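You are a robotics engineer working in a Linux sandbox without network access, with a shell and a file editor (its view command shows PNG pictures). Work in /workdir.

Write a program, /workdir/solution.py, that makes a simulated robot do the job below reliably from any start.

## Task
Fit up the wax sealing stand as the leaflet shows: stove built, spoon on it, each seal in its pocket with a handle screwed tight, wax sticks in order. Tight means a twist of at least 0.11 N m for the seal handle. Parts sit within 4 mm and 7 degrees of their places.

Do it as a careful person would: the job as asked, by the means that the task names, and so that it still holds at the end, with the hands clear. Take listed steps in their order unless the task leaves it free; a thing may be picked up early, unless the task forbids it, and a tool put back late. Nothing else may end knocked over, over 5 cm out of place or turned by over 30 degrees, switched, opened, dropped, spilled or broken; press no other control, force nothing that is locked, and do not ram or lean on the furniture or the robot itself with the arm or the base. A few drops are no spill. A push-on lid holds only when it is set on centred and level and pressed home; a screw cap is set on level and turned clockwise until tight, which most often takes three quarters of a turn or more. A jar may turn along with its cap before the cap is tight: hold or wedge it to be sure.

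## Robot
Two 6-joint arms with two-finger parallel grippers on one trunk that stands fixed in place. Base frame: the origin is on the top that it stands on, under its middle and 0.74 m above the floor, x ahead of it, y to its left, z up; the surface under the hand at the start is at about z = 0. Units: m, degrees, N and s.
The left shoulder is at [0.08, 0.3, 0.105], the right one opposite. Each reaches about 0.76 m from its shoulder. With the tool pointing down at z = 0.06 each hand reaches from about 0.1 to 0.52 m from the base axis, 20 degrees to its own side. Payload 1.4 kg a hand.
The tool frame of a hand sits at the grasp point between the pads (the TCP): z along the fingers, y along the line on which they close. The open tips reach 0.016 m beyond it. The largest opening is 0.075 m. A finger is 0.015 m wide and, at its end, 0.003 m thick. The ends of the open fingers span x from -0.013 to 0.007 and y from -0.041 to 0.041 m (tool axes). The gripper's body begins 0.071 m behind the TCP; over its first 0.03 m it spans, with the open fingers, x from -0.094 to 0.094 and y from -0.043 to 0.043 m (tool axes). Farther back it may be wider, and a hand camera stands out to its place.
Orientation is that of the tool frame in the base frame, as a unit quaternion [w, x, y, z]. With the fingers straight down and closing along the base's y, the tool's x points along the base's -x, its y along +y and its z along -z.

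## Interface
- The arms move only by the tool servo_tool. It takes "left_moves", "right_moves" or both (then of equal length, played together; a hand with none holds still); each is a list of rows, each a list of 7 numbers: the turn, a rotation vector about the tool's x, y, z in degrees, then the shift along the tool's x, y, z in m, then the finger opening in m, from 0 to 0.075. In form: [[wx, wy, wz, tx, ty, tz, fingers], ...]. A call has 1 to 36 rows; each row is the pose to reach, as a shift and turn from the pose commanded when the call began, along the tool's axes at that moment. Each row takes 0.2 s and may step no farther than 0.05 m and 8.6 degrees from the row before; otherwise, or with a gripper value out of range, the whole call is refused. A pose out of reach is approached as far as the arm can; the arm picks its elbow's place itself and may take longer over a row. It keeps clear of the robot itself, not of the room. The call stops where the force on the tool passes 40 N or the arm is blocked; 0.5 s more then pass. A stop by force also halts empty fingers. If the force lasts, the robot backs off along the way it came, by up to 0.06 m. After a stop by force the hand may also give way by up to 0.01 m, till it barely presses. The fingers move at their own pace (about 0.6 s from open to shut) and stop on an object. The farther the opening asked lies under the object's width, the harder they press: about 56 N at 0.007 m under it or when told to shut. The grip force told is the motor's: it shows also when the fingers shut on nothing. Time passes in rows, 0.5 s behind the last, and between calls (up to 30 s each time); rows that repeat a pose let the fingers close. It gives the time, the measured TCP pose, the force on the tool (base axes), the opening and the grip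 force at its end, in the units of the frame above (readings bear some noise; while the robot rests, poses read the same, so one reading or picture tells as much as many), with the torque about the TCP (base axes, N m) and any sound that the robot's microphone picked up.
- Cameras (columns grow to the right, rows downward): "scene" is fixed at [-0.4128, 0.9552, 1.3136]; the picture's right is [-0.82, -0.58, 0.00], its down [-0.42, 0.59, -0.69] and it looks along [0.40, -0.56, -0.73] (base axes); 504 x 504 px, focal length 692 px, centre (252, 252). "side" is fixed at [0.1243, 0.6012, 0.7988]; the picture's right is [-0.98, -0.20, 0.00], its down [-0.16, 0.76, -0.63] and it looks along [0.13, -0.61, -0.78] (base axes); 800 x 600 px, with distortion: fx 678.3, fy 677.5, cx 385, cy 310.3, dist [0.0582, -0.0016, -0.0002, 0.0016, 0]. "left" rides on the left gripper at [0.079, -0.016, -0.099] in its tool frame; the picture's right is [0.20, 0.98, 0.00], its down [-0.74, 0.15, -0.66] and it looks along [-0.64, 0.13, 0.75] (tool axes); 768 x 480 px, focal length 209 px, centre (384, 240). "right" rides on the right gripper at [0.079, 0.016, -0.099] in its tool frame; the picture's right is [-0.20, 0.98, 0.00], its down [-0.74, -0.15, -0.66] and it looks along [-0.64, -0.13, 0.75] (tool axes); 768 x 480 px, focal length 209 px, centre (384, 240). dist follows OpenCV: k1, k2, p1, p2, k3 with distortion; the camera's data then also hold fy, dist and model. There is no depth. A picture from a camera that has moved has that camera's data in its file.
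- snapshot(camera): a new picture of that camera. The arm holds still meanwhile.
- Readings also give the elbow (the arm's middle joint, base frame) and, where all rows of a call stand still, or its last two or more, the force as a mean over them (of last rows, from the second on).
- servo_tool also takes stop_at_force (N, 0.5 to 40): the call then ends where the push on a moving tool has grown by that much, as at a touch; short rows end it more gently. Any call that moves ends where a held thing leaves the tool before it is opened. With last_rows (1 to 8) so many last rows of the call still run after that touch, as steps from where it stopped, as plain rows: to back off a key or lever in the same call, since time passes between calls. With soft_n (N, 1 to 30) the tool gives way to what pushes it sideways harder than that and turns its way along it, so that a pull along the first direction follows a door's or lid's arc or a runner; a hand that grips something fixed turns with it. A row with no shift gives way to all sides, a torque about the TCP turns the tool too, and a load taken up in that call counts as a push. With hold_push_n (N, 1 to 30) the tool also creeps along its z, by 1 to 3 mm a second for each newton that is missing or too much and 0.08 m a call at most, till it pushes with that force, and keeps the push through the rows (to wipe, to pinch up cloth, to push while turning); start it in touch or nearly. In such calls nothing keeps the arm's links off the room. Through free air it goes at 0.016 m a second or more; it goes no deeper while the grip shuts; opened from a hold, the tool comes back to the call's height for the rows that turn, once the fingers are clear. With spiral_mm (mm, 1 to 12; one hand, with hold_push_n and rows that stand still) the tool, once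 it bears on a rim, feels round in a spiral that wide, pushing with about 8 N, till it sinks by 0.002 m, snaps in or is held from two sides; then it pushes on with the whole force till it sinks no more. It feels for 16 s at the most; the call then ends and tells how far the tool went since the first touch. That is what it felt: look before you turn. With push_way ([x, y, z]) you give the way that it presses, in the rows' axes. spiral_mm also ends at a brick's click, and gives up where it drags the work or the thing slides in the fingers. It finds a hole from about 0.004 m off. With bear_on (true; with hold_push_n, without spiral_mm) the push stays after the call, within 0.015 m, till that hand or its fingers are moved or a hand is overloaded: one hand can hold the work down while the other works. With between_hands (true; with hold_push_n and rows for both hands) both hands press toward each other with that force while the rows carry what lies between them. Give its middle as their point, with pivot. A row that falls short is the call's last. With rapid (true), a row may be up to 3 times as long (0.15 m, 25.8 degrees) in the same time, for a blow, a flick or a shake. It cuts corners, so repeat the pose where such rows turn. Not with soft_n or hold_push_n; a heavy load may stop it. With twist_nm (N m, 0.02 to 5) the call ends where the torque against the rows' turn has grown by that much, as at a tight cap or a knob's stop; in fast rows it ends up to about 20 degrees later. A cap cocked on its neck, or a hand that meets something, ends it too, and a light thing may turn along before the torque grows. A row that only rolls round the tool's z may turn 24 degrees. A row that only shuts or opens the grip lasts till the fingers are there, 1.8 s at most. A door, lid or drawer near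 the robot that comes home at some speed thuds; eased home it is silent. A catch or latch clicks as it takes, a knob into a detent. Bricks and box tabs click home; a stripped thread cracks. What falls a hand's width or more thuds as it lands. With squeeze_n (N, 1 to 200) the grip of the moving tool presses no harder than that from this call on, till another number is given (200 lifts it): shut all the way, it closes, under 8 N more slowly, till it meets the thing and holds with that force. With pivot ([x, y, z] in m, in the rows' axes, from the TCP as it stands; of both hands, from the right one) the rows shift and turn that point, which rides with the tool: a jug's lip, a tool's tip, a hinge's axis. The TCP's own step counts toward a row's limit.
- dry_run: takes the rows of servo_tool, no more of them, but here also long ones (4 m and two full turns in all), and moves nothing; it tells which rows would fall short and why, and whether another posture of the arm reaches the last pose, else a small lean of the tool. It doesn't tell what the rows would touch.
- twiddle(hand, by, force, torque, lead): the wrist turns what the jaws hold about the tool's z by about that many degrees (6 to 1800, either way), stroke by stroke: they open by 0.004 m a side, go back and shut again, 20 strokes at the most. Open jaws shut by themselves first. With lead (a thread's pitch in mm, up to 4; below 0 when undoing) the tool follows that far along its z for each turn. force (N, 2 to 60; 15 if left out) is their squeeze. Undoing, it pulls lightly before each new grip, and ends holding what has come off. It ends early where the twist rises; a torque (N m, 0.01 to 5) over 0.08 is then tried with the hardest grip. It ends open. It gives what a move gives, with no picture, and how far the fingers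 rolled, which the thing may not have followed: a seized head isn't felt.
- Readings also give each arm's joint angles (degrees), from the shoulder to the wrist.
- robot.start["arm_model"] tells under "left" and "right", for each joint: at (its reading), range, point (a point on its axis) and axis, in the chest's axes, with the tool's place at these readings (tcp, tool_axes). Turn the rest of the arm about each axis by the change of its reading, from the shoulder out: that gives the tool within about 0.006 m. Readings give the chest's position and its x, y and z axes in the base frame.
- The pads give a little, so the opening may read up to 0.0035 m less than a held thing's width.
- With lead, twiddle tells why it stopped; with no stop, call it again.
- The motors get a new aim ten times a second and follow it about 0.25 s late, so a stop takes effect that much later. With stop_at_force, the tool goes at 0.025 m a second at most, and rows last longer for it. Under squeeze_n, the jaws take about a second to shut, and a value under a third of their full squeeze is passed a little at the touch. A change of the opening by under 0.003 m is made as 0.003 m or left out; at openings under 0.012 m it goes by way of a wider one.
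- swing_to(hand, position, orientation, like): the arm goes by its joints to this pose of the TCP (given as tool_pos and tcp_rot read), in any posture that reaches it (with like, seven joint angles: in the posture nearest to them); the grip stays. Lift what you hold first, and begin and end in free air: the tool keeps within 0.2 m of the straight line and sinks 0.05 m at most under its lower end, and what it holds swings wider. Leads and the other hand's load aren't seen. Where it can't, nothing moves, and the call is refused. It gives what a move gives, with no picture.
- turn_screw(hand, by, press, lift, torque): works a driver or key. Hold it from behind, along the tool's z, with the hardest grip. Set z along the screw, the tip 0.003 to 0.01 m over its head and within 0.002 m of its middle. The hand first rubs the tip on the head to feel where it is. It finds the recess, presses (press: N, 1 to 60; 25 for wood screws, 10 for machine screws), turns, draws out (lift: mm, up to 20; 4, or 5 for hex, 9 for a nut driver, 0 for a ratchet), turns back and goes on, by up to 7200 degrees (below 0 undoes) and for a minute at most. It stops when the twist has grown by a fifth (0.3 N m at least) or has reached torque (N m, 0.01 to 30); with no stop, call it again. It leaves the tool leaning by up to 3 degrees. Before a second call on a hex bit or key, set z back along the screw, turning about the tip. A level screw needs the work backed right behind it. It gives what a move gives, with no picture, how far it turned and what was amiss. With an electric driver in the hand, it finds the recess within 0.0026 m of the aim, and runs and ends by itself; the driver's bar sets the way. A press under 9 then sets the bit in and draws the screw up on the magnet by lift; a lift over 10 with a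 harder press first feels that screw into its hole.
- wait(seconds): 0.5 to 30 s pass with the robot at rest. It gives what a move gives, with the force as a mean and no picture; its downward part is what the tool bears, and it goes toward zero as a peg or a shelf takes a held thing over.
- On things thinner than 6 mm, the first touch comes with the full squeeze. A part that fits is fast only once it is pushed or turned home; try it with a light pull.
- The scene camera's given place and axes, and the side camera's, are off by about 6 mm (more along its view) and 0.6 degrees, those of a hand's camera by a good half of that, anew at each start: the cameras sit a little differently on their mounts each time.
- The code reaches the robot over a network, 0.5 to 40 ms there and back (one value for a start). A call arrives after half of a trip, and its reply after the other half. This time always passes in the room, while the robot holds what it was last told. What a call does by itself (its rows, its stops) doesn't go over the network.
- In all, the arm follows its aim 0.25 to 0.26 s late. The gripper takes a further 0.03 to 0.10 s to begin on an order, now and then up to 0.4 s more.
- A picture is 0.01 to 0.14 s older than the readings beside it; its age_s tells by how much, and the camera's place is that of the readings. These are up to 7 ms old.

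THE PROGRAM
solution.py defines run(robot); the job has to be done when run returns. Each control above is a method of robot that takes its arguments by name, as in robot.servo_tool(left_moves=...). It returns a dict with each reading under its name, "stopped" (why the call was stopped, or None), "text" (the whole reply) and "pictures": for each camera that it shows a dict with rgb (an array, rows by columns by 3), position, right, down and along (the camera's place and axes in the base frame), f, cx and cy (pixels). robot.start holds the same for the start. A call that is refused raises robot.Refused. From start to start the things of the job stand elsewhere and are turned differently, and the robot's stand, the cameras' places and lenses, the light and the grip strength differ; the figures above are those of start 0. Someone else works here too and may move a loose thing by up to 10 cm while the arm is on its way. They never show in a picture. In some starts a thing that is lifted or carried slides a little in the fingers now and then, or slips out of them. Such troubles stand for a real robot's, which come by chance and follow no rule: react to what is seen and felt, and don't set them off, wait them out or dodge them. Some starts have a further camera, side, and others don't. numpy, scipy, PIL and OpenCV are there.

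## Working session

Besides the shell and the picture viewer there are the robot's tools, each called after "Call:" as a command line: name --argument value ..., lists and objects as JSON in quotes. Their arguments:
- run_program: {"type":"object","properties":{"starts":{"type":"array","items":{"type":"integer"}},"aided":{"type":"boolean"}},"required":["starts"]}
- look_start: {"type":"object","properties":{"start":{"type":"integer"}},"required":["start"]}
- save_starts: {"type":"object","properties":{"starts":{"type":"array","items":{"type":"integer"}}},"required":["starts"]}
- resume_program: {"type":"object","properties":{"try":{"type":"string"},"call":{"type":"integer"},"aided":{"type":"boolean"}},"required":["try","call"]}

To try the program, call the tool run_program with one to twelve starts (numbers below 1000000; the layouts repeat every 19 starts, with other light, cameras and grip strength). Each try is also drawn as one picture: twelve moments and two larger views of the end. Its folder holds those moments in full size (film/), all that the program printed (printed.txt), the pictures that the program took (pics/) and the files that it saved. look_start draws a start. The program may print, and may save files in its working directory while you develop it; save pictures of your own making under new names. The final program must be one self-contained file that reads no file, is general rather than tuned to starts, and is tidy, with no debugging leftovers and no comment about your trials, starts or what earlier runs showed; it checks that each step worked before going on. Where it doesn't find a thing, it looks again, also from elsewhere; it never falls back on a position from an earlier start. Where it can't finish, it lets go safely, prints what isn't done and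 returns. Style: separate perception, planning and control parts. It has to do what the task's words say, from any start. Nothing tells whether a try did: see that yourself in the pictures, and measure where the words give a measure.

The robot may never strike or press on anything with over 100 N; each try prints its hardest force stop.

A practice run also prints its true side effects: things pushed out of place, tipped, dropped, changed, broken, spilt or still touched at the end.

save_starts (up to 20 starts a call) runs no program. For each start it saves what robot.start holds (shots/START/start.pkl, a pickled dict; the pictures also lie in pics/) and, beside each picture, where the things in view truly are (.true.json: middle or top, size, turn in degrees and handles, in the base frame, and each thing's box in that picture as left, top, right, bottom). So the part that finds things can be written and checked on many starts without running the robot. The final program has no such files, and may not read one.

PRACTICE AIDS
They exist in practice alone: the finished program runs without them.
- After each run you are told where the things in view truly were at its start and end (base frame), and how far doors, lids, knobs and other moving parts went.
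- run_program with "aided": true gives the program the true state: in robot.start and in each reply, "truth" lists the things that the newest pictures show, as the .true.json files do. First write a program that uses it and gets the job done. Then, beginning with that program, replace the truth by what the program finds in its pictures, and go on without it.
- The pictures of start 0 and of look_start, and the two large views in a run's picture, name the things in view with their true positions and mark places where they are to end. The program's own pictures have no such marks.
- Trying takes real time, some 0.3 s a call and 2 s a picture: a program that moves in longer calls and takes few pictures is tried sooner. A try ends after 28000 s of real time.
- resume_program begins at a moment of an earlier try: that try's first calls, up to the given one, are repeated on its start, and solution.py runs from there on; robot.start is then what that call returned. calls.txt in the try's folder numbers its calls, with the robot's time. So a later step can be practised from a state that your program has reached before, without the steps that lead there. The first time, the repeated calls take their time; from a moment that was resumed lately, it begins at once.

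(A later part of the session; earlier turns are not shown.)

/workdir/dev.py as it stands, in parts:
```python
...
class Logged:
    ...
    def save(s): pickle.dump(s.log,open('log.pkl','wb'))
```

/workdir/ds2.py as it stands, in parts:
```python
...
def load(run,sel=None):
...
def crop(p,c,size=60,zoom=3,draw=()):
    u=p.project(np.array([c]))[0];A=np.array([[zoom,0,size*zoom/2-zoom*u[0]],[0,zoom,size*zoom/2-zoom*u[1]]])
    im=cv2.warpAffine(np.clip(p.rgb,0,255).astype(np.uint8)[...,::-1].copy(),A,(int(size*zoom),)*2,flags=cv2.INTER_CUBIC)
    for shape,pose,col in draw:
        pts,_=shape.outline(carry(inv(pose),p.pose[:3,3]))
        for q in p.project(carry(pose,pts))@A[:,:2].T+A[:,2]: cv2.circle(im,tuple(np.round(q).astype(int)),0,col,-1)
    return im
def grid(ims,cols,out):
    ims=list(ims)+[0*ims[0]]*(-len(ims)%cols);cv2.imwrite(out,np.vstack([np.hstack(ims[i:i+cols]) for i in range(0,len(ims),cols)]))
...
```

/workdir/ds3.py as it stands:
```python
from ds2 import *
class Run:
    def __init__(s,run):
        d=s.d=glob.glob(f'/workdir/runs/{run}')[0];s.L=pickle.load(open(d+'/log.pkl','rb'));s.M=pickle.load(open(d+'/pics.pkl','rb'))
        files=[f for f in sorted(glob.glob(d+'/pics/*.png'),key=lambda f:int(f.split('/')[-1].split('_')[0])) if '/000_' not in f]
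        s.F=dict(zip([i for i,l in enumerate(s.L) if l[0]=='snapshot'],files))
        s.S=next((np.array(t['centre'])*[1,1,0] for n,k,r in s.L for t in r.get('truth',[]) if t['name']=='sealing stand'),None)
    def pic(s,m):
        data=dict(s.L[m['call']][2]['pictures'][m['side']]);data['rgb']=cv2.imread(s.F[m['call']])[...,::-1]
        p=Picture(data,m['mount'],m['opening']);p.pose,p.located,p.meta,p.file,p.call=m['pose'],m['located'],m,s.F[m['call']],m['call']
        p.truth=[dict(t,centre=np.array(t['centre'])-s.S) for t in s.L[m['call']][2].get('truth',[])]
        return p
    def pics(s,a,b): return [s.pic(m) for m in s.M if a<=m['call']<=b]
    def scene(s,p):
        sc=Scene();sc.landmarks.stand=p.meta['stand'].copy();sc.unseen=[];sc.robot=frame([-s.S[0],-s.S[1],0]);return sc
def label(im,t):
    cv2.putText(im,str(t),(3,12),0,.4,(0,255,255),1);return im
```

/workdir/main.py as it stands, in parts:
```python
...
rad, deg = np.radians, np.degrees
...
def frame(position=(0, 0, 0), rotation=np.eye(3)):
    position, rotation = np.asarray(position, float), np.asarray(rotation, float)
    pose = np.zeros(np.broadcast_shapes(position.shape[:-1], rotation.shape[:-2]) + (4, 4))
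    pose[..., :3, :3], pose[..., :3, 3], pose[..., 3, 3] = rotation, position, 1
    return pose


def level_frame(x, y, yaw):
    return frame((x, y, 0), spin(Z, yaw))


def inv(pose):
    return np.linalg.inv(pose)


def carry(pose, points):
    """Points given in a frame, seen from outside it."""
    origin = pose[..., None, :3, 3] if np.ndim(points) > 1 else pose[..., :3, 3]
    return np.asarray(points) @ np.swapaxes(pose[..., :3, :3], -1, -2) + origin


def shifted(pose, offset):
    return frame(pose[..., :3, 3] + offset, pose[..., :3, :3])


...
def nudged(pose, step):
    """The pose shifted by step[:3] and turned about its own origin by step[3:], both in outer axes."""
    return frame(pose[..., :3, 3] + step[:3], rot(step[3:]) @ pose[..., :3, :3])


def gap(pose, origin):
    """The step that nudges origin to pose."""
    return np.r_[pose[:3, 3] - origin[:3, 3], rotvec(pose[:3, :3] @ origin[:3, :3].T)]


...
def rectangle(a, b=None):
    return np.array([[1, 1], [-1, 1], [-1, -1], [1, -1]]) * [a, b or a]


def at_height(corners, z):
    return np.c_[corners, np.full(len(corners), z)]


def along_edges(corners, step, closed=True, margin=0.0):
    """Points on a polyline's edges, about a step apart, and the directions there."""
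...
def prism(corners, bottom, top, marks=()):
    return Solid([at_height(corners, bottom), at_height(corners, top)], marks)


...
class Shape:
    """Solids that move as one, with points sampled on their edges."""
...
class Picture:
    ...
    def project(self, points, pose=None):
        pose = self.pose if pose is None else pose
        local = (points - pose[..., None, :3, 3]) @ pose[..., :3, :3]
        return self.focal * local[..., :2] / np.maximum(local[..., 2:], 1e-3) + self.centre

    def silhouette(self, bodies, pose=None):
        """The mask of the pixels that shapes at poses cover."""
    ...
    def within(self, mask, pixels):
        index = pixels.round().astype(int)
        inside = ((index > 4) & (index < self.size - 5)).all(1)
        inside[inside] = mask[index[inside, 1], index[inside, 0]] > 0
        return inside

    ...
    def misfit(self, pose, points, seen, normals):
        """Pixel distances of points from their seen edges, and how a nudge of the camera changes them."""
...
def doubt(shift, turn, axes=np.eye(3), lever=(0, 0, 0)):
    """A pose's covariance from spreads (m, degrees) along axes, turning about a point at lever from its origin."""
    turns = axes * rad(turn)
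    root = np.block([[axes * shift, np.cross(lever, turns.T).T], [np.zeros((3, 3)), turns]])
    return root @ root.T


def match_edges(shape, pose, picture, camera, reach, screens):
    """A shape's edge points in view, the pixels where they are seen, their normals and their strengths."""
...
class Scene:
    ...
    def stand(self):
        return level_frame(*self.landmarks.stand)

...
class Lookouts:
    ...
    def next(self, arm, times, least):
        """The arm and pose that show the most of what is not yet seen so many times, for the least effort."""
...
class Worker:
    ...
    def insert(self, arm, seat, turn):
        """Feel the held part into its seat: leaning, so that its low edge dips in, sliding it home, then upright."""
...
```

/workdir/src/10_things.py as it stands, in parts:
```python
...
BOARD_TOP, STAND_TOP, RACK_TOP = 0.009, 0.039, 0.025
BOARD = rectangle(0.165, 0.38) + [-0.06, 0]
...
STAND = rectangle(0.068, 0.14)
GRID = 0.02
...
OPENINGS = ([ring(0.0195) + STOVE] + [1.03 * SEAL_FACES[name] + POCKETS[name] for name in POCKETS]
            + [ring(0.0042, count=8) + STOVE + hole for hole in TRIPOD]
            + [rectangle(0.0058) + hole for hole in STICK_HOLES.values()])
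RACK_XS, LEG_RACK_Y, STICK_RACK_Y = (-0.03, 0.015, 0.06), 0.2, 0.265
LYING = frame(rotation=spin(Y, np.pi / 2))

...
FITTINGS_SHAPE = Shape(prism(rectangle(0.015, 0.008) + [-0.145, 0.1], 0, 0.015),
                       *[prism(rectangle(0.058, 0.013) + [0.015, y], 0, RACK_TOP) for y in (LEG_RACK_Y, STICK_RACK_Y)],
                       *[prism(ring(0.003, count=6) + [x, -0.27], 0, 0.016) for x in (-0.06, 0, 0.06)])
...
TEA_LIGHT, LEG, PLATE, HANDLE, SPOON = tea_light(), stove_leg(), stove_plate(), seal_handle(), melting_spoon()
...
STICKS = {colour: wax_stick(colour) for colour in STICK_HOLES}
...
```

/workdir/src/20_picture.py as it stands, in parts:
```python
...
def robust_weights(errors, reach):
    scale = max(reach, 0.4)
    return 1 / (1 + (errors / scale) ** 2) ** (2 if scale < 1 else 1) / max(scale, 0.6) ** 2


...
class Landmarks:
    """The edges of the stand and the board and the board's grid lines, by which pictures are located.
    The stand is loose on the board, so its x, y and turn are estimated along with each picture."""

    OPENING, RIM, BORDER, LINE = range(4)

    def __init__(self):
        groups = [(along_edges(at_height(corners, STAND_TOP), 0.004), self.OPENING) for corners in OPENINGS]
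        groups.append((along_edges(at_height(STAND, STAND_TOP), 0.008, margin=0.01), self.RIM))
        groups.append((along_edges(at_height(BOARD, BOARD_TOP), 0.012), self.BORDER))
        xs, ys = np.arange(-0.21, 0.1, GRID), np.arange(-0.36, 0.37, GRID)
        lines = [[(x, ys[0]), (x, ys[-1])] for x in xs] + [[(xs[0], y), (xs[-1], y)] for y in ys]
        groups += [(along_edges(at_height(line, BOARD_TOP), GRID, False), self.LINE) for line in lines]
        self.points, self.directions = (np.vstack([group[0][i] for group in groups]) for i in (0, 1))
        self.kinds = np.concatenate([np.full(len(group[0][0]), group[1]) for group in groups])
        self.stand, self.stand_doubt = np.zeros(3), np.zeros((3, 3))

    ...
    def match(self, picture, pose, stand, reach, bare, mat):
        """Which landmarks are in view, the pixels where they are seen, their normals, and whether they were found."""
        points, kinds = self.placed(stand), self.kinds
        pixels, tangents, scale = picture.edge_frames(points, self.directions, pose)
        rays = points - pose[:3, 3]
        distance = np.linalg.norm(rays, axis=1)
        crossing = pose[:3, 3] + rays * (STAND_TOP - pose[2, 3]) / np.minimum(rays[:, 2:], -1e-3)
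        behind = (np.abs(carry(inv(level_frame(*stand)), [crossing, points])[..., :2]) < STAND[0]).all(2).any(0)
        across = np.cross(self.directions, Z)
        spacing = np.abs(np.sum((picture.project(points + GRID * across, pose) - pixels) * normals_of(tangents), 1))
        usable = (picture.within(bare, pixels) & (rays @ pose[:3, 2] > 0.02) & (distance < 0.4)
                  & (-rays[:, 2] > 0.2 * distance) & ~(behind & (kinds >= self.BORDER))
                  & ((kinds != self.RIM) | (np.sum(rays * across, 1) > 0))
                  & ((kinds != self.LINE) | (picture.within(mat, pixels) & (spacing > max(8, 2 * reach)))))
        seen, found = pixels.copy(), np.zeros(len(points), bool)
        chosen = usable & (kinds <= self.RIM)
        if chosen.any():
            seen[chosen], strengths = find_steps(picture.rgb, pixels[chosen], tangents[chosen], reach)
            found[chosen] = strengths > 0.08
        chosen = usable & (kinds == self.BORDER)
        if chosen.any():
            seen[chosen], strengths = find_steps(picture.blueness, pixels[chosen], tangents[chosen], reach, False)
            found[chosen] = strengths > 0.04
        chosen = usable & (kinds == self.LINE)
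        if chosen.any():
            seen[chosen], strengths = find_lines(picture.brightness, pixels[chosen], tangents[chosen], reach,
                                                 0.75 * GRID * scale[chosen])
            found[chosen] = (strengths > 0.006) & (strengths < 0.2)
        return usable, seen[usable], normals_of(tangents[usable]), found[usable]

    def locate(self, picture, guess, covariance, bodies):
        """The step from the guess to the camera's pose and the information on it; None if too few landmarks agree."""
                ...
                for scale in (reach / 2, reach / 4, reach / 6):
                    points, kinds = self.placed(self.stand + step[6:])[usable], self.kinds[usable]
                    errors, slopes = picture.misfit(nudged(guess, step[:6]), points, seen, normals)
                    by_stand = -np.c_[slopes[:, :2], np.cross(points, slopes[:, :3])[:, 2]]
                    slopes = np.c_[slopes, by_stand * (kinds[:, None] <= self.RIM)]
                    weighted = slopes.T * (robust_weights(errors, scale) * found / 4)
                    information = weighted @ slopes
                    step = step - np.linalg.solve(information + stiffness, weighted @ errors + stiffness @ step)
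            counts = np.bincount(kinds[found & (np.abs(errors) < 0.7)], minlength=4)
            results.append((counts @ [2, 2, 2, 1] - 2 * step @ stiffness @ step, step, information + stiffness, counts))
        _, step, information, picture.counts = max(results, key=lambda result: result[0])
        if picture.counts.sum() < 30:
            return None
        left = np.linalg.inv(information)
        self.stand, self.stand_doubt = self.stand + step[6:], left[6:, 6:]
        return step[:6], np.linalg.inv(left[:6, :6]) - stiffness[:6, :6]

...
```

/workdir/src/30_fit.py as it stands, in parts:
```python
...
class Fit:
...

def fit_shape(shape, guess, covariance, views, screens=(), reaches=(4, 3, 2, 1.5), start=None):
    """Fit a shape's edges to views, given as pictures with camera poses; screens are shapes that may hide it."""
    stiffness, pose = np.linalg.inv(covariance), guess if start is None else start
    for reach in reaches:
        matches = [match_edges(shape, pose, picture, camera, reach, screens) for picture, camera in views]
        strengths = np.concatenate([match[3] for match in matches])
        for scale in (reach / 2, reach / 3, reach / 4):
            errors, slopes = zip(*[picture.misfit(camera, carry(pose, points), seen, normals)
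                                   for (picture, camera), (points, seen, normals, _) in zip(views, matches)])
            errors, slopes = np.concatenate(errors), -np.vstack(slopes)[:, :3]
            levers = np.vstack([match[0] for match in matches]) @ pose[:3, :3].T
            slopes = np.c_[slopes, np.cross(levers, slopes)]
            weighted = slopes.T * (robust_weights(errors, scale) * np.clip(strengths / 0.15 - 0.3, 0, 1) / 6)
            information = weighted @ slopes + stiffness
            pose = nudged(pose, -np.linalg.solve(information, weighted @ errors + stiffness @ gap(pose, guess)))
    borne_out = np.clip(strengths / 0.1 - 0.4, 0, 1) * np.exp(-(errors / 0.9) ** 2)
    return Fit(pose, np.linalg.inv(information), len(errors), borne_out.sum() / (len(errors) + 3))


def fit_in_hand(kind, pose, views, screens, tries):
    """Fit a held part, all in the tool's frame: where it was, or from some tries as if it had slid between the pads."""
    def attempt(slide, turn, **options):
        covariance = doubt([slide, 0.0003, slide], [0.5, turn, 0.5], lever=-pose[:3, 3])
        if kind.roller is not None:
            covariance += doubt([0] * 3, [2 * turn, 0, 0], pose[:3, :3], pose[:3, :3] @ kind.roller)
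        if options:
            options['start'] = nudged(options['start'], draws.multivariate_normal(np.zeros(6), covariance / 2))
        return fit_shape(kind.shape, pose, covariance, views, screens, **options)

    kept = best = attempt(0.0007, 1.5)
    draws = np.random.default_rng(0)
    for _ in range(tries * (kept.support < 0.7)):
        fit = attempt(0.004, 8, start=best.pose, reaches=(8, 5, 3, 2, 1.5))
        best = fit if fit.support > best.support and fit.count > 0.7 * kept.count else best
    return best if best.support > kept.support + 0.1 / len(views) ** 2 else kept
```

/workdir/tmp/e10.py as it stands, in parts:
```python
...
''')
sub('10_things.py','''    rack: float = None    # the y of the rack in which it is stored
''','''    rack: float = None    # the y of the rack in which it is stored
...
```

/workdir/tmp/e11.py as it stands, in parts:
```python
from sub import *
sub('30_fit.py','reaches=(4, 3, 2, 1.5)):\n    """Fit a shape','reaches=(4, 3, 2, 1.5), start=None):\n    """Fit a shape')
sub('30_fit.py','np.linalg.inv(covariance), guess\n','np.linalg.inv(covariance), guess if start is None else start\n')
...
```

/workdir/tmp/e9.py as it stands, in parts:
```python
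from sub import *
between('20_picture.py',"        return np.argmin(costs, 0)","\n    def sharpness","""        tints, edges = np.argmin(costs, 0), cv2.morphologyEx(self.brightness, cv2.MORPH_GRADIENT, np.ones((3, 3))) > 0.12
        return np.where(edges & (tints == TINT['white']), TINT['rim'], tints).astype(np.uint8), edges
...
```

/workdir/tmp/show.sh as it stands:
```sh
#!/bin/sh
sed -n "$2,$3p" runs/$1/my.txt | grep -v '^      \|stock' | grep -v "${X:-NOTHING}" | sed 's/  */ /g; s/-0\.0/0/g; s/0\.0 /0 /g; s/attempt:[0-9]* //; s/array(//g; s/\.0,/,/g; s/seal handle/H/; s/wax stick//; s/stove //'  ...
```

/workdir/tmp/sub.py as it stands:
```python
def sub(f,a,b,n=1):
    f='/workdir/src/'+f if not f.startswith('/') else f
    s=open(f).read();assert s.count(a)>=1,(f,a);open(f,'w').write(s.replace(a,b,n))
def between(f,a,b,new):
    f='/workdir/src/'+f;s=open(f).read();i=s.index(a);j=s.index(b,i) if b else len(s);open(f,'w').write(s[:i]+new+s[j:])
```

View /workdir/tmp/a.png

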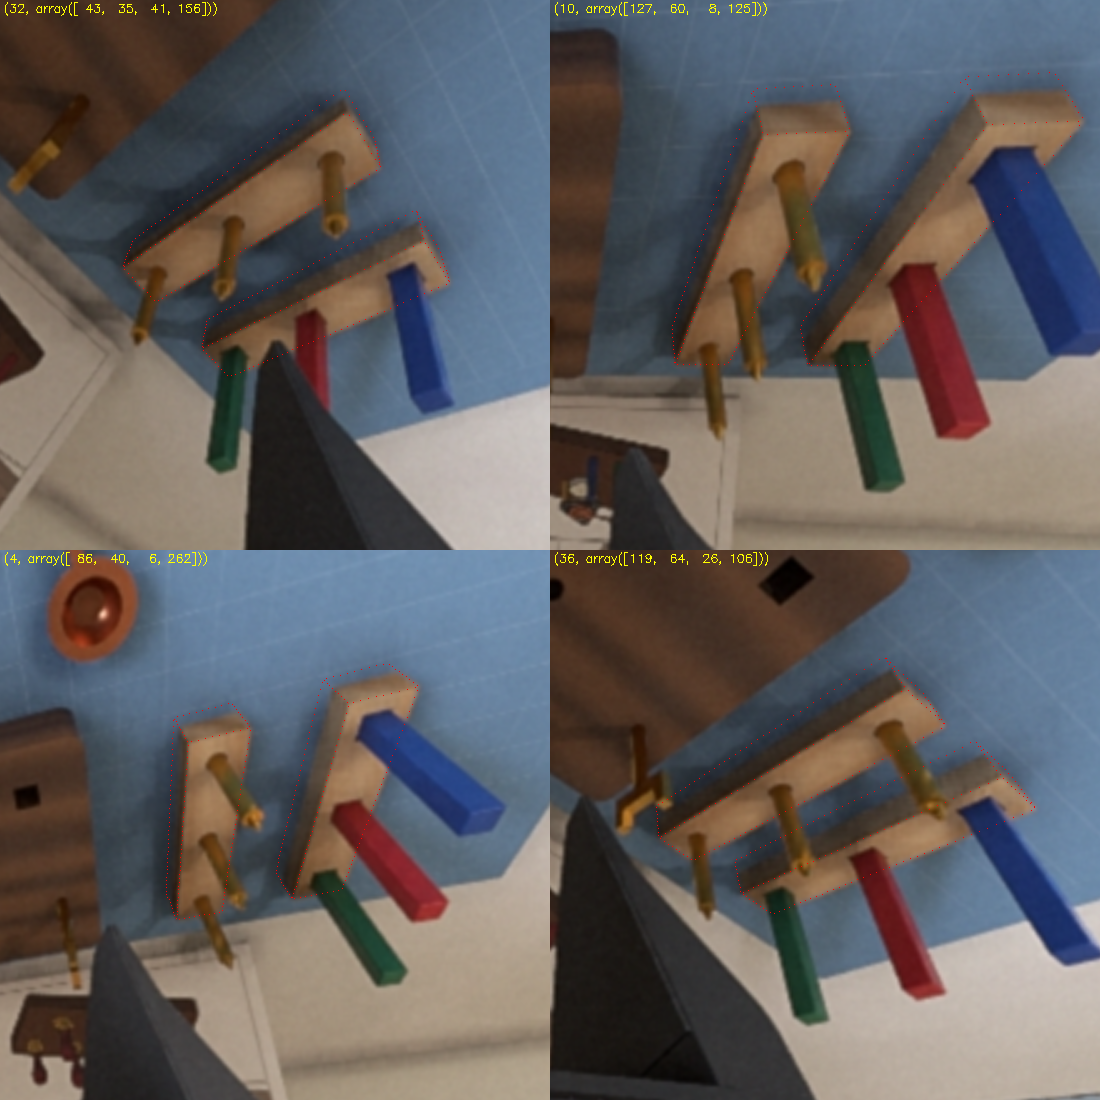

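```bash
cd /workdir && cat > tmp/r2.py <<'E'
from ds3 import *
from scipy.optimize import least_squares
for run in ['018_start1','018_start2','018_start3','018_start4']:
  R=Run(run)
  ps=[R.pic(m) for m in R.M if m['call']<70 and m['counts'][0]>40 and m['counts'][3]>100 and m['pose'][1,3]>0.02]
  out=[]
  for y0 in (.2,.265):
    def shape(v): return Shape(prism(rectangle(v[2],v[3])+v[:2],BOARD_TOP,v[4]))
    v=np.array([.015,y0,.058,.013,.025])
    screens=[(STAND_SHAPE,np.eye(4))]+[(LEG.shape,p) for p in LEG.stores]+[(STICKS['red'].shape,p) for p in STICKS['red'].stores]+[(Shape(prism(rectangle(.058,.013)+[.015,.465-y0],0,.025)),np.eye(4))]
    for reach in (3,2):
        ms=[match_edges(shape(v),np.eye(4),p,p.pose,reach,screens) for p in ps]
        def res(w):
            e=[]
            for p,(pts,seen,nor,st) in zip(ps,ms):
                u=(pts[:,:2]-v[:2])/v[2:4];h=(pts[:,2]-BOARD_TOP)/(v[4]-BOARD_TOP)
                q=np.c_[w[:2]+u*w[2:4],BOARD_TOP+h*(w[4]-BOARD_TOP)]
                e.append(p.misfit(p.pose,q,seen,nor)[0]*(st>.1))
            return np.concatenate(e)
        r=least_squares(res,v,loss='cauchy',f_scale=.5,x_scale=1e-3);v=r.x
    out.append(np.round(v*1e3,2).tolist())
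  print(run,len(ps),out,np.median(np.abs(r.fun[r.fun!=0])).round(2))
E
./py tmp/r2.py
```

```text
018_start1 4 [[15.25, 200.29, 58.07, 13.26, 24.87], [15.01, 265.32, 57.76, 13.17, 25.22]] 0.18
018_start2 5 [[15.0, 200.14, 57.84, 13.16, 24.95], [15.08, 265.18, 57.84, 13.14, 24.99]] 0.13
018_start3 5 [[15.21, 200.2, 58.03, 13.19, 24.98], [15.17, 265.34, 57.89, 13.12, 25.09]] 0.13
018_start4 4 [[15.46, 200.25, 58.2, 13.15, 24.74], [15.22, 265.26, 57.96, 13.08, 24.95]] 0.1
```

```bash
cd /workdir && cp -r src tmp/src_ctx6 && cat > tmp/e1.py <<'E'
import sys;sys.path.insert(0,'/workdir/tmp')
from sub import *
sub('10_things.py',"LYING = frame(","RACKS = [rectangle(0.058, 0.0131) + [0.015, y] for y in (LEG_RACK_Y, STICK_RACK_Y)]\nLYING = frame(")
sub('10_things.py',"*[prism(rectangle(0.058, 0.013) + [0.015, y], 0, RACK_TOP) for y in (LEG_RACK_Y, STICK_RACK_Y)],","*[prism(rack, 0, RACK_TOP) for rack in RACKS],")
sub('20_picture.py','''    """The edges of the stand and the board and the board's grid lines, by which pictures are located.''','''    """The edges of the stand, the racks and the board and the board's grid lines, by which pictures are located.''')
between('20_picture.py','    OPENING, RIM, BORDER, LINE','        self.stand, self.stand_doubt','''    OPENING, RIM, RACK, BORDER, LINE = range(5)

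    def __init__(self):
        # Each group has its edges, its kind, and +1 or -1 if only the edges far from or near to the camera count.
        groups = [(along_edges(at_height(corners, STAND_TOP), 0.004), self.OPENING, 0) for corners in OPENINGS]
        groups.append((along_edges(at_height(STAND, STAND_TOP), 0.008, margin=0.01), self.RIM, 1))
        groups += [(along_edges(at_height(rack, z), 0.005, margin=0.002), self.RACK, side)
                   for rack in RACKS for z, side in [(RACK_TOP, 1), (BOARD_TOP, -1)]]
        groups.append((along_edges(at_height(BOARD, BOARD_TOP), 0.012), self.BORDER, 0))
        xs, ys = np.arange(-0.21, 0.1, GRID), np.arange(-0.36, 0.37, GRID)
        lines = [[(x, ys[0]), (x, ys[-1])] for x in xs] + [[(xs[0], y), (xs[-1], y)] for y in ys]
        groups += [(along_edges(at_height(line, BOARD_TOP), GRID, False), self.LINE, 0) for line in lines]
        self.points, self.directions = (np.vstack([group[0][i] for group in groups]) for i in (0, 1))
        self.kinds, self.sides = (np.concatenate([np.full(len(group[0][0]), group[i]) for group in groups]) for i in (1, 2))
''')
sub('20_picture.py',"""~(behind & (kinds >= self.BORDER))
                  & ((kinds != self.RIM) | (np.sum(rays * across, 1) > 0))
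""","""~(behind & (kinds > self.RIM)) & (self.sides * np.sum(rays * across, 1) >= 0)
""")
sub('20_picture.py',"        chosen = usable & (kinds <= self.RIM)","        chosen = usable & (kinds <= self.RACK)")
sub('20_picture.py',"minlength=4)","minlength=5)")
sub('20_picture.py',"counts @ [2, 2, 2, 1]","counts @ [2, 2, 2, 2, 1]")
between('30_fit.py','def fit_shape','def fit_in_hand','''def fit_shape(shape, guess, covariance, views, screens=(), play=0.0005, reaches=(4, 3, 2, 1.5), start=None):
    """Fit a shape's edges to views, given as pictures with camera poses that may each be off by some play.
    Screens are shapes that may hide it."""
    stiffness = block_diag(np.linalg.inv(covariance), np.eye(3 * len(views)) / play ** 2)
    pose, offsets = guess if start is None else start, np.zeros((len(views), 3))
    for reach in reaches:
        matches = [match_edges(shape, pose, picture, shifted(camera, offset), reach, screens)
                   for (picture, camera), offset in zip(views, offsets)]
        levers, strengths = np.vstack([match[0] for match in matches]), np.concatenate([match[3] for match in matches])
        for scale in (reach / 2, reach / 3, reach / 4):
            errors, slopes = zip(*[picture.misfit(shifted(camera, offset), carry(pose, points), seen, normals)
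                                   for (picture, camera), offset, (points, seen, normals, _) in zip(views, offsets, matches)])
            errors, by_views, slopes = np.concatenate(errors), block_diag(*[s[:, :3] for s in slopes]), -np.vstack(slopes)[:, :3]
            slopes = np.c_[slopes, np.cross(levers @ pose[:3, :3].T, slopes), by_views]
            weighted = slopes.T * (robust_weights(errors, scale) * np.clip(strengths / 0.15 - 0.3, 0, 1) / 6)
            left = np.linalg.inv(weighted @ slopes + stiffness)
            step = -left @ (weighted @ errors + stiffness @ np.r_[gap(pose, guess), offsets.ravel()])
            pose, offsets = nudged(pose, step[:6]), offsets + step[6:].reshape(-1, 3)
    borne_out = np.clip(strengths / 0.1 - 0.4, 0, 1) * np.exp(-(errors / 0.9) ** 2)
    return Fit(pose, left[:6, :6], len(errors), borne_out.sum() / (len(errors) + 3))


''')
sub('30_fit.py',"views, screens, **options)","views, screens, 0.0001, **options)")
E
./py tmp/e1.py && ./build.sh && cat > tmp/reloc.py <<'E'
from ds3 import *
import time
for run in sys.argv[1:]:
    R=Run(run);lm=Landmarks();out={};d=[]
    for m in R.M:
        p=R.pic(m);lm.stand=m['stand'].copy();lm.stand_doubt=np.diag([.0005,.0005,.003])**2
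        bodies=[(LEG.shape,q) for q in LEG.stores]+[(STICKS['red'].shape,q) for q in STICKS['red'].stores]
        f=lm.locate(p,m['pose'],np.diag(np.r_[[.001]*3,rad([.3]*3)]**2),bodies)
        out[m['call']]=nudged(m['pose'],f[0]) if f else m['pose']
        if f and m['pose'][1,3]>.15 and m['tool'][1,3]>.17:
            q=np.array([.015,.23,.05]);d.append(np.r_[1e3*(carry(out[m['call']]@inv(m['pose']),q)-q),p.counts[2]])
    d=np.array(d);print(run,len(d),d.mean(0),d.std(0),np.abs(d).max(0))
    pickle.dump(out,open(R.d+'/reloc.pkl','wb'))
E
(./py tmp/reloc.py 018_start1 018_start2 & ./py tmp/reloc.py 018_start3 018_start4; wait)
```

```text
018_start3 50 [ 0.  -0.  -0.1 53.6] [ 0.1  0.1  0.1 11.3] [ 0.2  0.4  0.4 75. ]
018_start4 85 [-0.  -0.1 -0.  45.8] [ 0.1  0.1  0.1 18. ] [ 0.2  0.3  0.4 84. ]
018_start1 53 [ 0.  -0.1 -0.  51.7] [ 0.1  0.1  0.2 17.1] [ 0.2  0.3  0.7 78. ]
018_start2 102 [-0.  -0.1 -0.1 39.5] [ 0.1  0.1  0.1 21.6] [ 1.2  0.9  0.7 82. ]
```

```bash
cd /workdir && tmp/show.sh 018_start4 430 530
```

```text
 survey 6 0.24 3 0
 track leg 0.2 0.5 -0.2 | 0.7 -0.5 -0.4 43 0.49
 track leg 0 0.1 0.3 | 0.5 0.1 0 47 0.58
 track leg 0 0.1 0.1 | 0.4 -0.1 0 89 0.61
 track melting spoon 0.6 -1.1 -1.4 | 0.2 -2.8 -0.3 390 0.69
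 track plate -0.3 0.2 0.1 | -0.1 -0.5 0.8 409 0.57
 track tea light 0.3 -0.9 0.8 | -2.0 -0.4 0 98 0.81
red  left 0.87 [[-2, 1, 113, 34, 87, 0.0], [30, -3, 115, 41, 104, 31.0]] t 1292/695
 track red  -0.2 -0.7 0 | -0.1 0 2.0 76 0.60
 pick 0.03 3.4 -1.7 2.2 | -0.4 -0.3 -1.8 [ 5 13 32 73]
 track red  0.2 -0.2 0.1 | 0 0 0.6 149 0.58
 pick 0.012 1.0 -0.1 0.6 | 0.3 -0.3 -0.7 [ 4 11 29 82]
 track red  -0.7 0.9 0.2 | 1.1 0.8 4.4 210 0.60
 pick 0 -0.4 -0.2 1.1 | -0.9 -0.9 -4.5 [ 4 1 27 90]
 gripped 0.0104 0.011
 in hand -0.2 -0.2 0.1 | 0.1 -0.1 0 32 0.20 0.3 0.0104 T(-0 0 0 t1/1)
 in hand -0.8 -0.4 0.4 | 0.2 -0.6 -0.1 59 0.36 1.0 0.0104 T(0 -0 1 t1/1)
 in hand -0.3 0 0.1 | 0 -0.2 0 72 0.50 0.3 0.0104 T(0 1 0 t8/9)
 in hand 0 -0.1 0 | 0 0 0 72 0.50 0.1 0.0104 T(1 -0 -0 t8/9)
 hover 45.0 0.1 0.4 0.3 | 0 -0.1 -0.1 [ 25 29 11 136] [-1.8 0.6 5.2]
 in hand 0.1 0.1 -0.1 | 0 0.1 0 61 0.59 0.2 0.0104 T(1 0 -0 t0/1)
 felt -0.4 0.9 -3.4 | -0.1 -0.4 0.2 [1.3 0.5 2.1] [-1.8 0.7 3.8]
 down -0.3 0.8 -15.2 | -0.1 -0.7 0.3 [-0.9 0.4 4.9] [-1.9 0.7 3.7]
 track red  -1.4 -0.8 0.3 | 0.1 1.1 0.8 174 0.68
 seated -0.2 -0.1 5.3 | 0 0.2 1.2 (-46 112 64 y-88 t0)
TROUBLE the red  does not sit in its place t 1327/718 perform:2171 fit:2167
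 survey 6 0.24 3 0
 track red  1.2 1.7 0.2 | 0.4 -0.6 -2.0 109 0.50
 track leg 0.5 0.8 0 | 1.0 -0.5 -0.6 41 0.57
 track leg 0.4 -0.2 0 | -0.6 -0.3 0 57 0.71
 track melting spoon -1.6 1.3 0.3 | 0.4 -1.1 -1.1 487 0.66
 track plate -0.8 0.3 0.6 | -0.3 -0.2 0.4 350 0.62
 track tea light 0.7 -0.8 0.5 | -0.7 -1.0 0 80 0.82
red  left 0.92 [[27, 4, 104, 52, 98, 29.0], [27, 5, 105, 52, 98, 30.0]] t 1338/725
 track red  -0.5 -1.9 0.4 | -1.0 1.6 0 91 0.60
 pick 0.03 -2.4 -0.8 -0.4 | 0.7 -1.8 -0.2 [ 24 31 5 165]
 track red  0.1 0.1 0.2 | 0.2 -0.2 0.5 186 0.56
 pick 0.012 0.5 0.3 0.6 | -0.1 0.3 -0.5 [ 24 20 16 162]
 track red  -0.4 0 0.5 | 0.1 -0.1 0.7 274 0.56
 pick 0 1.3 1.7 -0.6 | 0 0 -0.6 [ 24 23 9 158]
 track red  -0.8 0.2 13.4 | 0.1 -0.8 4.4 424 0.49
TROUBLE the red  is not where it was t 1348/733 perform:2171 fit:2162 pick:1894
 route cost 37.3
 survey 6 0.24 3 0
 track red  2.1 1.8 -0.4 | 2.1 -1.2 -4.7 139 0.40
 track leg 0.2 0.4 0 | 0.5 -0.1 -0.3 40 0.62
 track leg 0.4 -0.2 0.2 | -0.4 -0.3 0 82 0.66
 track melting spoon -1.6 1.2 0.2 | 1.2 -0.8 -0.6 489 0.65
 track plate -0.7 0.2 0.4 | -0.3 -0.2 0.4 353 0.63
 track tea light 0.6 -1.3 0.3 | -1.9 -0.4 0 80 0.84
red  left 0.96 [[28, 4, 101, 56, 101, 31.0], [27, 4, 105, 51, 98, 30.0]] t 1359/740
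 track red  -2.1 -0.7 0.5 | -1.8 2.3 15.2 113 0.62
TROUBLE the red  is not where it was t 1363/742 perform:2171 fit:2162 pick:1894
 survey 7 0.24 3 0
 track red  1.6 -0.1 -0.1 | 0 -1.3 -9.3 160 0.36
 track leg -0.5 0.1 -0.1 | 0.2 1.1 0.1 42 0.58
 track leg 0.2 -0.1 0.3 | 0 0.1 0 49 0.58
 track leg 1.1 -0.3 0 | -0.5 -1.9 0 71 0.71
 track melting spoon -1.4 1.1 0.1 | 1.2 -1.2 -0.5 504 0.69
 track plate -0.6 0.1 0.4 | -0.4 -0.4 0.5 393 0.61
 track tea light 0.5 -1.4 0 | -2.3 -0.2 0 81 0.84
red  left 0.97 [[27, 5, 100, 57, 100, 36.0], [27, 5, 105, 51, 98, 30.0]] t 1372/748
 track red  2.9 1.3 0 | 0 0.1 7.5 114 0.64
 pick 0.03 -2.1 -1.0 -1.3 | -0.3 -0.3 -7.3 [ 24 29 5 154]
 track red  -1.8 -0.4 0 | 0.1 0 -0.2 228 0.50
 pick 0.012 1.1 0.8 1.4 | -0.1 -0.3 0.2 [ 28 24 10 164]
 track red  -0.6 0 0 | 0 0 1.6 302 0.40
 pick 0 1.2 0.7 0.3 | 0 -0.2 -1.5 [ 25 23 13 168]
 gripped 0.0104 0.011
 in hand 1.0 0.5 -0.4 | -0.3 0.7 0.1 70 0.30 1.2 0.0104 T(2 1 20 t1/1)
 in hand 0.3 0.2 -0.1 | -0.1 0.2 0.1 70 0.38 0.4 0.0103 T(2 2 20 t2/1)
 in hand 0.2 0.3 -0.1 | -0.1 0.2 0.1 71 0.38 0.4 0.0101 T(-1 2 20 t9/11)
 in hand 23.9 0.5 -10 | -0.3 16.3 0.1 76 0.47 26.2 0.0101 DOUBT T(-7 1 15 t9/5)
 hover 135.0 10.7 -3.9 11.5 | -0.8 12.0 -1.8 [ 5 11 5 115] [-1.7 0.5 4.9]
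 in hand -0.6 -0.5 0.5 | 0.2 -0.4 -0.2 76 0.50 0.9 0.0101 DOUBT T(-5 1 14 t9/9)
 WITNESS 2 [ 74. -206. -97.] -3.9 0.3 3.0 | -0.1 -1.2 0.1 158 0.54 T(-2 1 15 t10/9)
 in hand 5.8 0 -3.9 | 0 4.5 0 76 0.59 7.0 0.0101 DOUBT T(-3 1 13 t8/8)
 hover 135.0 7.2 -2.5 9.9 | -1.0 1.7 0 [ 2 6 10 84] [-1.8 0.4 4.5]
 in hand -9.5 -0.4 8.0 | 0.2 -7.9 -0.1 76 0.46 12.5 0.0101 DOUBT T(1 2 14 t15/12)
 WITNESS 2 [ 20. -302. 6.] 5.1 -0.7 -2.9 | 0.4 3.4 -0.1 158 0.60 T(-2 1 13 t12/12)
 in hand 0.4 0.2 -0.3 | -0.1 0.3 0.1 78 0.53 0.5 0.0101 T(-1 2 12 t10/9)
 hover 135.0 6.5 -1.9 8.4 | -0.9 -1.7 0.3 [ 3 11 3 88] [-1.9 0.3 4.5]
 in hand 0.8 1.0 -0.6 | -0.4 0.6 0.3 78 0.33 1.4 0.0101 T(2 1 9 t4/4)
 felt 12.9 -2.6 9.0 | -1.0 -4.1 0.6 [-0.5 0.7 15.1] [-2. -0.1 6.4]
 in hand -8.4 -0.3 6.5 | 0.1 -6.4 -0.1 78 0.51 10.7 0.0101 DOUBT T(5 2 11 t15/6)
 WITNESS 2 [ -22. -265. -54.] 9.6 -0.6 -4.8 | 0.3 8.3 -0.1 150 0.51 T(2 -0 9 t7/6)
 in hand -0.7 -0.7 0.5 | 0.3 -0.5 -0.2 79 0.40 1.1 0.0101 T(1 0 9 t9/8)
 hover -135.0 4.2 -0.3 5.4 | -0.5 -1.8 0.2 [19 13 7 51] [-2.3 -0.4 14.6]
 in hand 0.1 0.1 0 | 0 0 0 79 0.11 0.1 0.0101 T(2 -0 7 t3/1)
 felt 8.4 -1.7 6.4 | -0.7 -2.9 -0.2 [-0.4 0.3 15.9] [-2.4 -0.4 17.6]
 in hand 0.4 -0.1 -0.3 | 0.1 0.3 -0.1 79 0.51 0.5 0.0101 T(-2 0 8 t8/6)
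 in hand 0.9 0.8 -0.7 | -0.3 0.6 0.3 79 0.53 1.4 0.0101 T(-1 0 8 t8/6)
 hover 46.0 3.2 -0.3 4.8 | 0 -0.4 0 [ 13 16 3 107] [-2.4 -0.8 19.6]
 in hand 0.8 0.6 -0.6 | -0.2 0.6 0.2 79 0.57 1.2 0.0101 T(2 1 5 t3/1)
 felt 6.9 0 4.8 | 0.1 -2.7 0.3 [-0.4 1. 16.2] [-2.4 -0.9 19.4]
TROUBLE the red  does not go in t 1488/819 perform:2171 fit:2163 insert:2043
 in hand 17.4 0.2 -12.0 | -0.1 12.4 0.1 84 0.64 21.4 0.0101 DOUBT T(-1 0 3 t16/16)
 track red  2.1 2.9 0.6 | 4.3 -0.4 -2.7 121 0.30
 survey 6 0.24 4 0
 track leg -0.4 0.7 -1.7 | -0.6 -3.0 -0.2 29 0.58
 track leg -0.4 0.2 0.3 | 0.2 0.7 0 54 0.68
```

```bash
cd /workdir && cat > tmp/r3.py <<'E'
from ds3 import *
R=Run('018_start4')
ps=R.pics(716,752)
ims=[]
k=STICKS['red']
for p in ps[:12]:
    P=R.scene(p).stand@STICK_SEATS['red'].pose
    f=fit_shape(k.shape,P,doubt([.0003]*3,[.5,.5,1]),[(p,p.pose)],R.scene(p).screens(P))
    ims.append(label(crop(p,carry(P,.06*Z),130,2.3,[(k.shape,P,(0,255,0))]),(p.call,f.count,round(f.support,2))))
    print(p.call,[(t['centre']*1e3,t['yaw'],t['tilt']) for t in p.truth if 'stick' in t['name'] and t['centre'][1]<.2],p.meta['stand']*1e3)
grid(ims,4,'tmp/a.png')
E
./py tmp/r3.py
```

```text
716 [(array([-46., 112.,  64.]), -88.0, 0)] [-1.8  0.7  4. ]
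718 [(array([-46., 112.,  64.]), -88.0, 0)] [-1.7  0.7  4.5]
721 [(array([-46., 112.,  64.]), -88.0, 0)] [-1.9  0.6  3.8]
723 [(array([-46., 112.,  64.]), -88.0, 0)] [-1.9  0.5  4.5]
725 [(array([-46., 112.,  64.]), -88.0, 0)] [-1.8  0.5  5.1]
727 [(array([-46., 112.,  64.]), -88.0, 0)] [-1.8  0.5  4.9]
729 [(array([-46., 112.,  64.]), -88.0, 0)] [-1.8  0.6  4.9]
731 [(array([-46., 112.,  64.]), -88.0, 0)] [-1.8  0.6  4.8]
733 [(array([-46., 112.,  64.]), -88.0, 0)] [-1.8  0.6  4.8]
736 [(array([-46., 112.,  64.]), -88.0, 0)] [-1.4  0.5  7.5]
738 [(array([-46., 112.,  64.]), -88.0, 0)] [-1.5  0.5  6.6]
740 [(array([-46., 112.,  64.]), -88.0, 0)] [-1.5  0.5  6.7]
```

View /workdir/tmp/a.png

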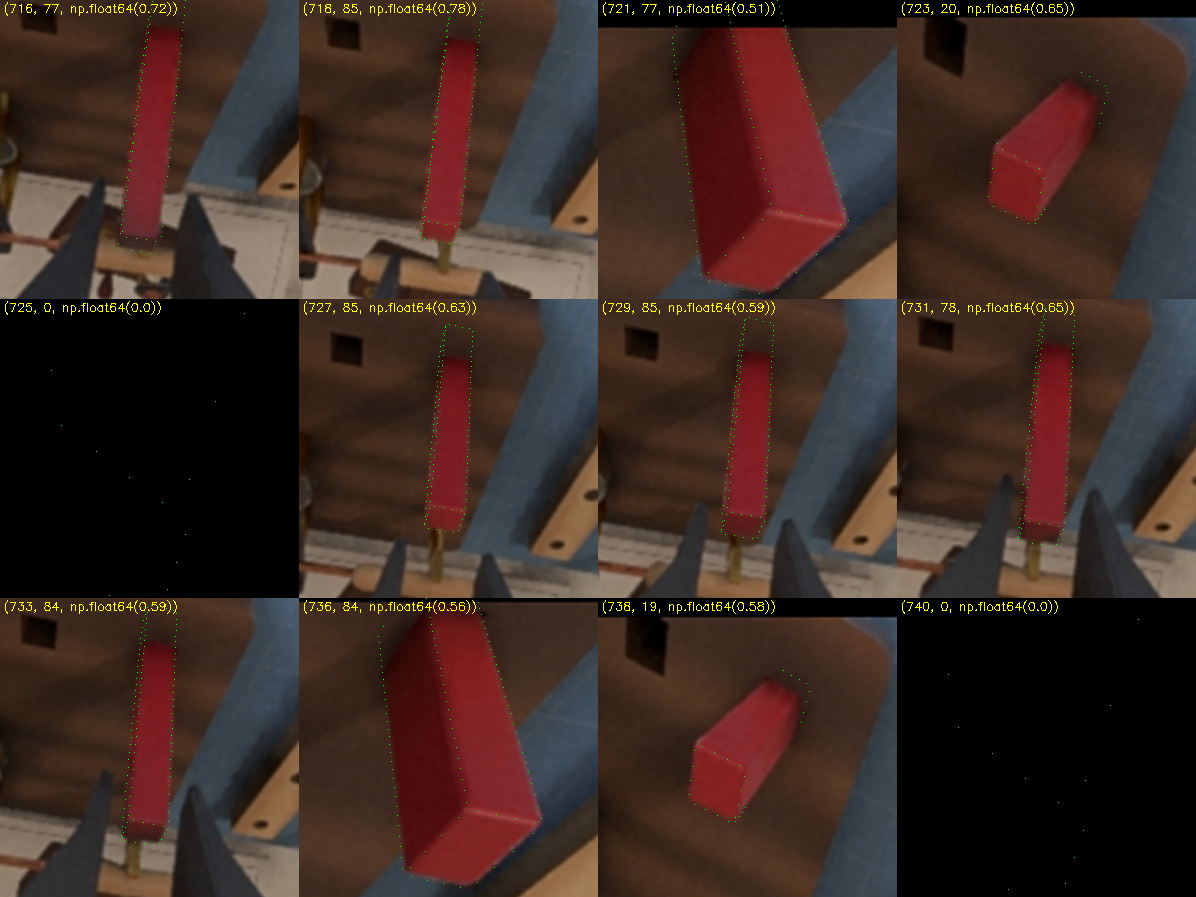

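```bash
cd /workdir && cat > ds4.py <<'E'
"""seated parts by truth"""
from ds3 import *
SEATS=[(TEA_LIGHT,LIGHT_SEAT),*[(LEG,s) for s in LEG_SEATS],(PLATE,PLATE_SEAT),*[(SEALS[n],s) for n,s in SEAL_SEATS.items()],*[(HANDLE,s) for s in HANDLE_SEATS.values()],(SPOON,SPOON_SEAT),*[(STICKS[c],s) for c,s in STICK_SEATS.items()]]
def tname(k): return 'sealing wax stick' if 'stick' in k.name else k.name
def states(R):
    """per picture: for each seat 1 seated, 0 empty, -1 unclear; z offset"""
    out={};last=[(0,0)]*len(SEATS)
    for m in R.M:
        T=[dict(t,centre=np.array(t['centre'])-R.S) for t in R.L[m['call']][2].get('truth',[])];row=[]
        stand=level_frame(*m['stand'])
        for i,(k,s) in enumerate(SEATS):
            c=carry(stand@s.pose,(k.shape.corners.min(0)+k.shape.corners.max(0))/2 if k is PLATE else k.middle)
            ts=[t for t in T if t['name']==tname(k) and np.linalg.norm(t['centre']-c)<(.04 if k not in (LEG,) and 'stick' not in k.name else .025)]
            held=m['load'] and m['load'][0]==k.name and np.linalg.norm(carry(m['tool']@m['load'][1],k.middle)-c)<.04
            if held: st=(-1,0)
            elif ts:
                t=ts[0];d=t['centre']-c
                ok=np.linalg.norm(d[:2])<(.009 if k is PLATE else .0035) and -.002-s.thread<d[2]<.002 and (t['tilt']<3 or k is SPOON)
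                st=(1,min(0,max(d[2],-s.thread))) if ok else (-1,0)
            else: st=(0,0) if last[i][0]==0 else (-1,0)
            if ts or held: last[i]=st if st[0]==1 else (-1,0)
            row.append(st)
        out[m['call']]=row
    return out
def seated_scene(R,p,row):
    sc=R.scene(p);used={}
    for i,((k,s),(st,dz)) in enumerate(zip(SEATS,row)):
        if st==1:
            q=next(q for q in sc.parts if q.kind is k and q.pose is None);q.pose,q.seat=shifted(s.pose,dz*Z),s;used[i]=q
    return sc,used
RUNS18=['018_start%d'%i for i in (1,2,3,4)]
E
cat > tmp/r4.py <<'E'
from ds4 import *
rows=[]
for run in sys.argv[2:]:
    R=Run(run);S=states(R)
    for m in R.M[::2]:
        row=S[m['call']]
        if m['load'] or not any(st==1 for st,_ in row) or m['counts'][0]<15: continue
        p=R.pic(m);sc,used=seated_scene(R,p,row)
        for i,q in used.items():
            k=q.kind;P=sc.pose(q);scr=sc.screens(P,[q])
            if np.linalg.norm(carry(P,k.middle)-p.pose[:3,3])>.25: continue
            f=fit_shape(k.shape,P,doubt([.0003]*3,[.5,.5,1]),[(p,p.pose)],scr,play=1e-5)
            pts,seen,nor,st=match_edges(k.shape,f.pose,p,p.pose,2,scr)
            if len(pts)<15: continue
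            W=carry(f.pose,pts);e=p.misfit(p.pose,W,seen,nor)[0]
            mask=p.silhouette([(k.shape,f.pose)]);px=p.project(W)
            a,b=p.within(mask,px+2.5*nor),p.within(mask,px-2.5*nor)
            sign=b*1.-a   # +1: normal points outward
            d=(W-p.pose[:3,3])@p.pose[:3,2]
            rows.append(np.c_[np.full(len(e),int(run[-1])),np.full(len(e),i),pts,-e*sign,sign,st,d,np.linalg.norm(W-p.pose[:3,3],axis=1)])
np.save(sys.argv[1],np.vstack(rows))
E
(./py tmp/r4.py tmp/sa.npy 018_start1 018_start2 & ./py tmp/r4.py tmp/sb.npy 018_start3 018_start4; wait); cat > tmp/r5.py <<'E'
from ds4 import *
np.set_printoptions(precision=2)
A=np.vstack([np.load('tmp/sa.npy'),np.load('tmp/sb.npy')]);A=A[(A[:,6]!=0)&(A[:,7]>.1)]
names=np.array([k.name for k,_ in SEATS])[A[:,1].astype(int)]
for n in dict.fromkeys(names):
    B=A[names==n];s=n.ljust(16)
    for r in (1,2,3,4): 
        b=B[B[:,0]==r];s+=' %5.2f'%np.median(b[:,5]) if len(b)>30 else '     -'
    s+=' | by depth'
    for lo,hi in [(0,.08),(.08,.12),(.12,.16),(.16,.3)]:
        b=B[(B[:,8]>lo)&(B[:,8]<hi)];s+=' %5.2f'%np.median(b[:,5]) if len(b)>30 else '     -'
    print(s,len(B))
B=A[names=='seal handle']
for z in np.arange(0,.072,.004):
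    b=B[(B[:,4]>=z)&(B[:,4]<z+.004)]
    if len(b)>20: print('%.0f %.2f px %.2f mm sd %.2f'%(z*1e3,np.median(b[:,5]),np.median(b[:,5]*b[:,8]/209)*1e3,np.std(b[:,5])),len(b))
E
./py tmp/r5.py
```

```text
tea light         0.47  0.47  0.49  0.67 | by depth     -  0.14  0.51  0.51 6060
stove leg        -0.03 -0.12 -0.07  0.04 | by depth     -  0.06 -0.03 -0.08 13933
square seal       0.04  0.08  0.02  0.09 | by depth     -     -  0.06  0.07 2645
hexagon seal     -0.03  0.11 -0.07  0.02 | by depth  0.14 -0.02  0.05  0.03 1764
oval seal         0.09  0.07  0.05  0.11 | by depth -0.03  0.07  0.08  0.07 4205
seal handle       0.28  0.24  0.14  0.23 | by depth  1.06  0.28  0.37  0.09 20926
melting spoon     0.14  0.20     -  0.10 | by depth     -  0.27  0.27  0.10 5995
red wax stick    -0.16 -0.13  0.34 -0.09 | by depth -0.53 -0.26 -0.06 -0.03 2791
stove plate          - -0.05     -     - | by depth     -  0.02 -0.08 -0.04 5131
green wax stick      - -0.08     -  0.15 | by depth  0.11 -0.01 -0.08 -0.14 934
blue wax stick       - -0.01     -     - | by depth     - -0.01  0.17 -0.07 193
0 0.49 px 0.39 mm sd 0.79 3539
4 0.42 px 0.34 mm sd 0.99 884
8 0.04 px 0.04 mm sd 1.12 453
12 -0.05 px -0.04 mm sd 1.12 3884
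16 0.04 px 0.04 mm sd 0.84 650
20 -0.54 px -0.48 mm sd 0.66 168
24 -0.15 px -0.14 mm sd 0.56 208
28 -0.01 px -0.01 mm sd 0.58 109
32 -0.00 px -0.00 mm sd 0.59 402
36 0.03 px 0.02 mm sd 0.59 808
40 -0.03 px -0.02 mm sd 0.61 482
44 0.10 px 0.07 mm sd 0.70 1272
48 0.50 px 0.33 mm sd 0.78 980
52 0.14 px 0.09 mm sd 0.80 943
56 0.51 px 0.35 mm sd 0.79 959
60 0.37 px 0.23 mm sd 0.87 1472
64 0.47 px 0.30 mm sd 0.82 2130
68 -0.24 px -0.17 mm sd 0.95 1583
```

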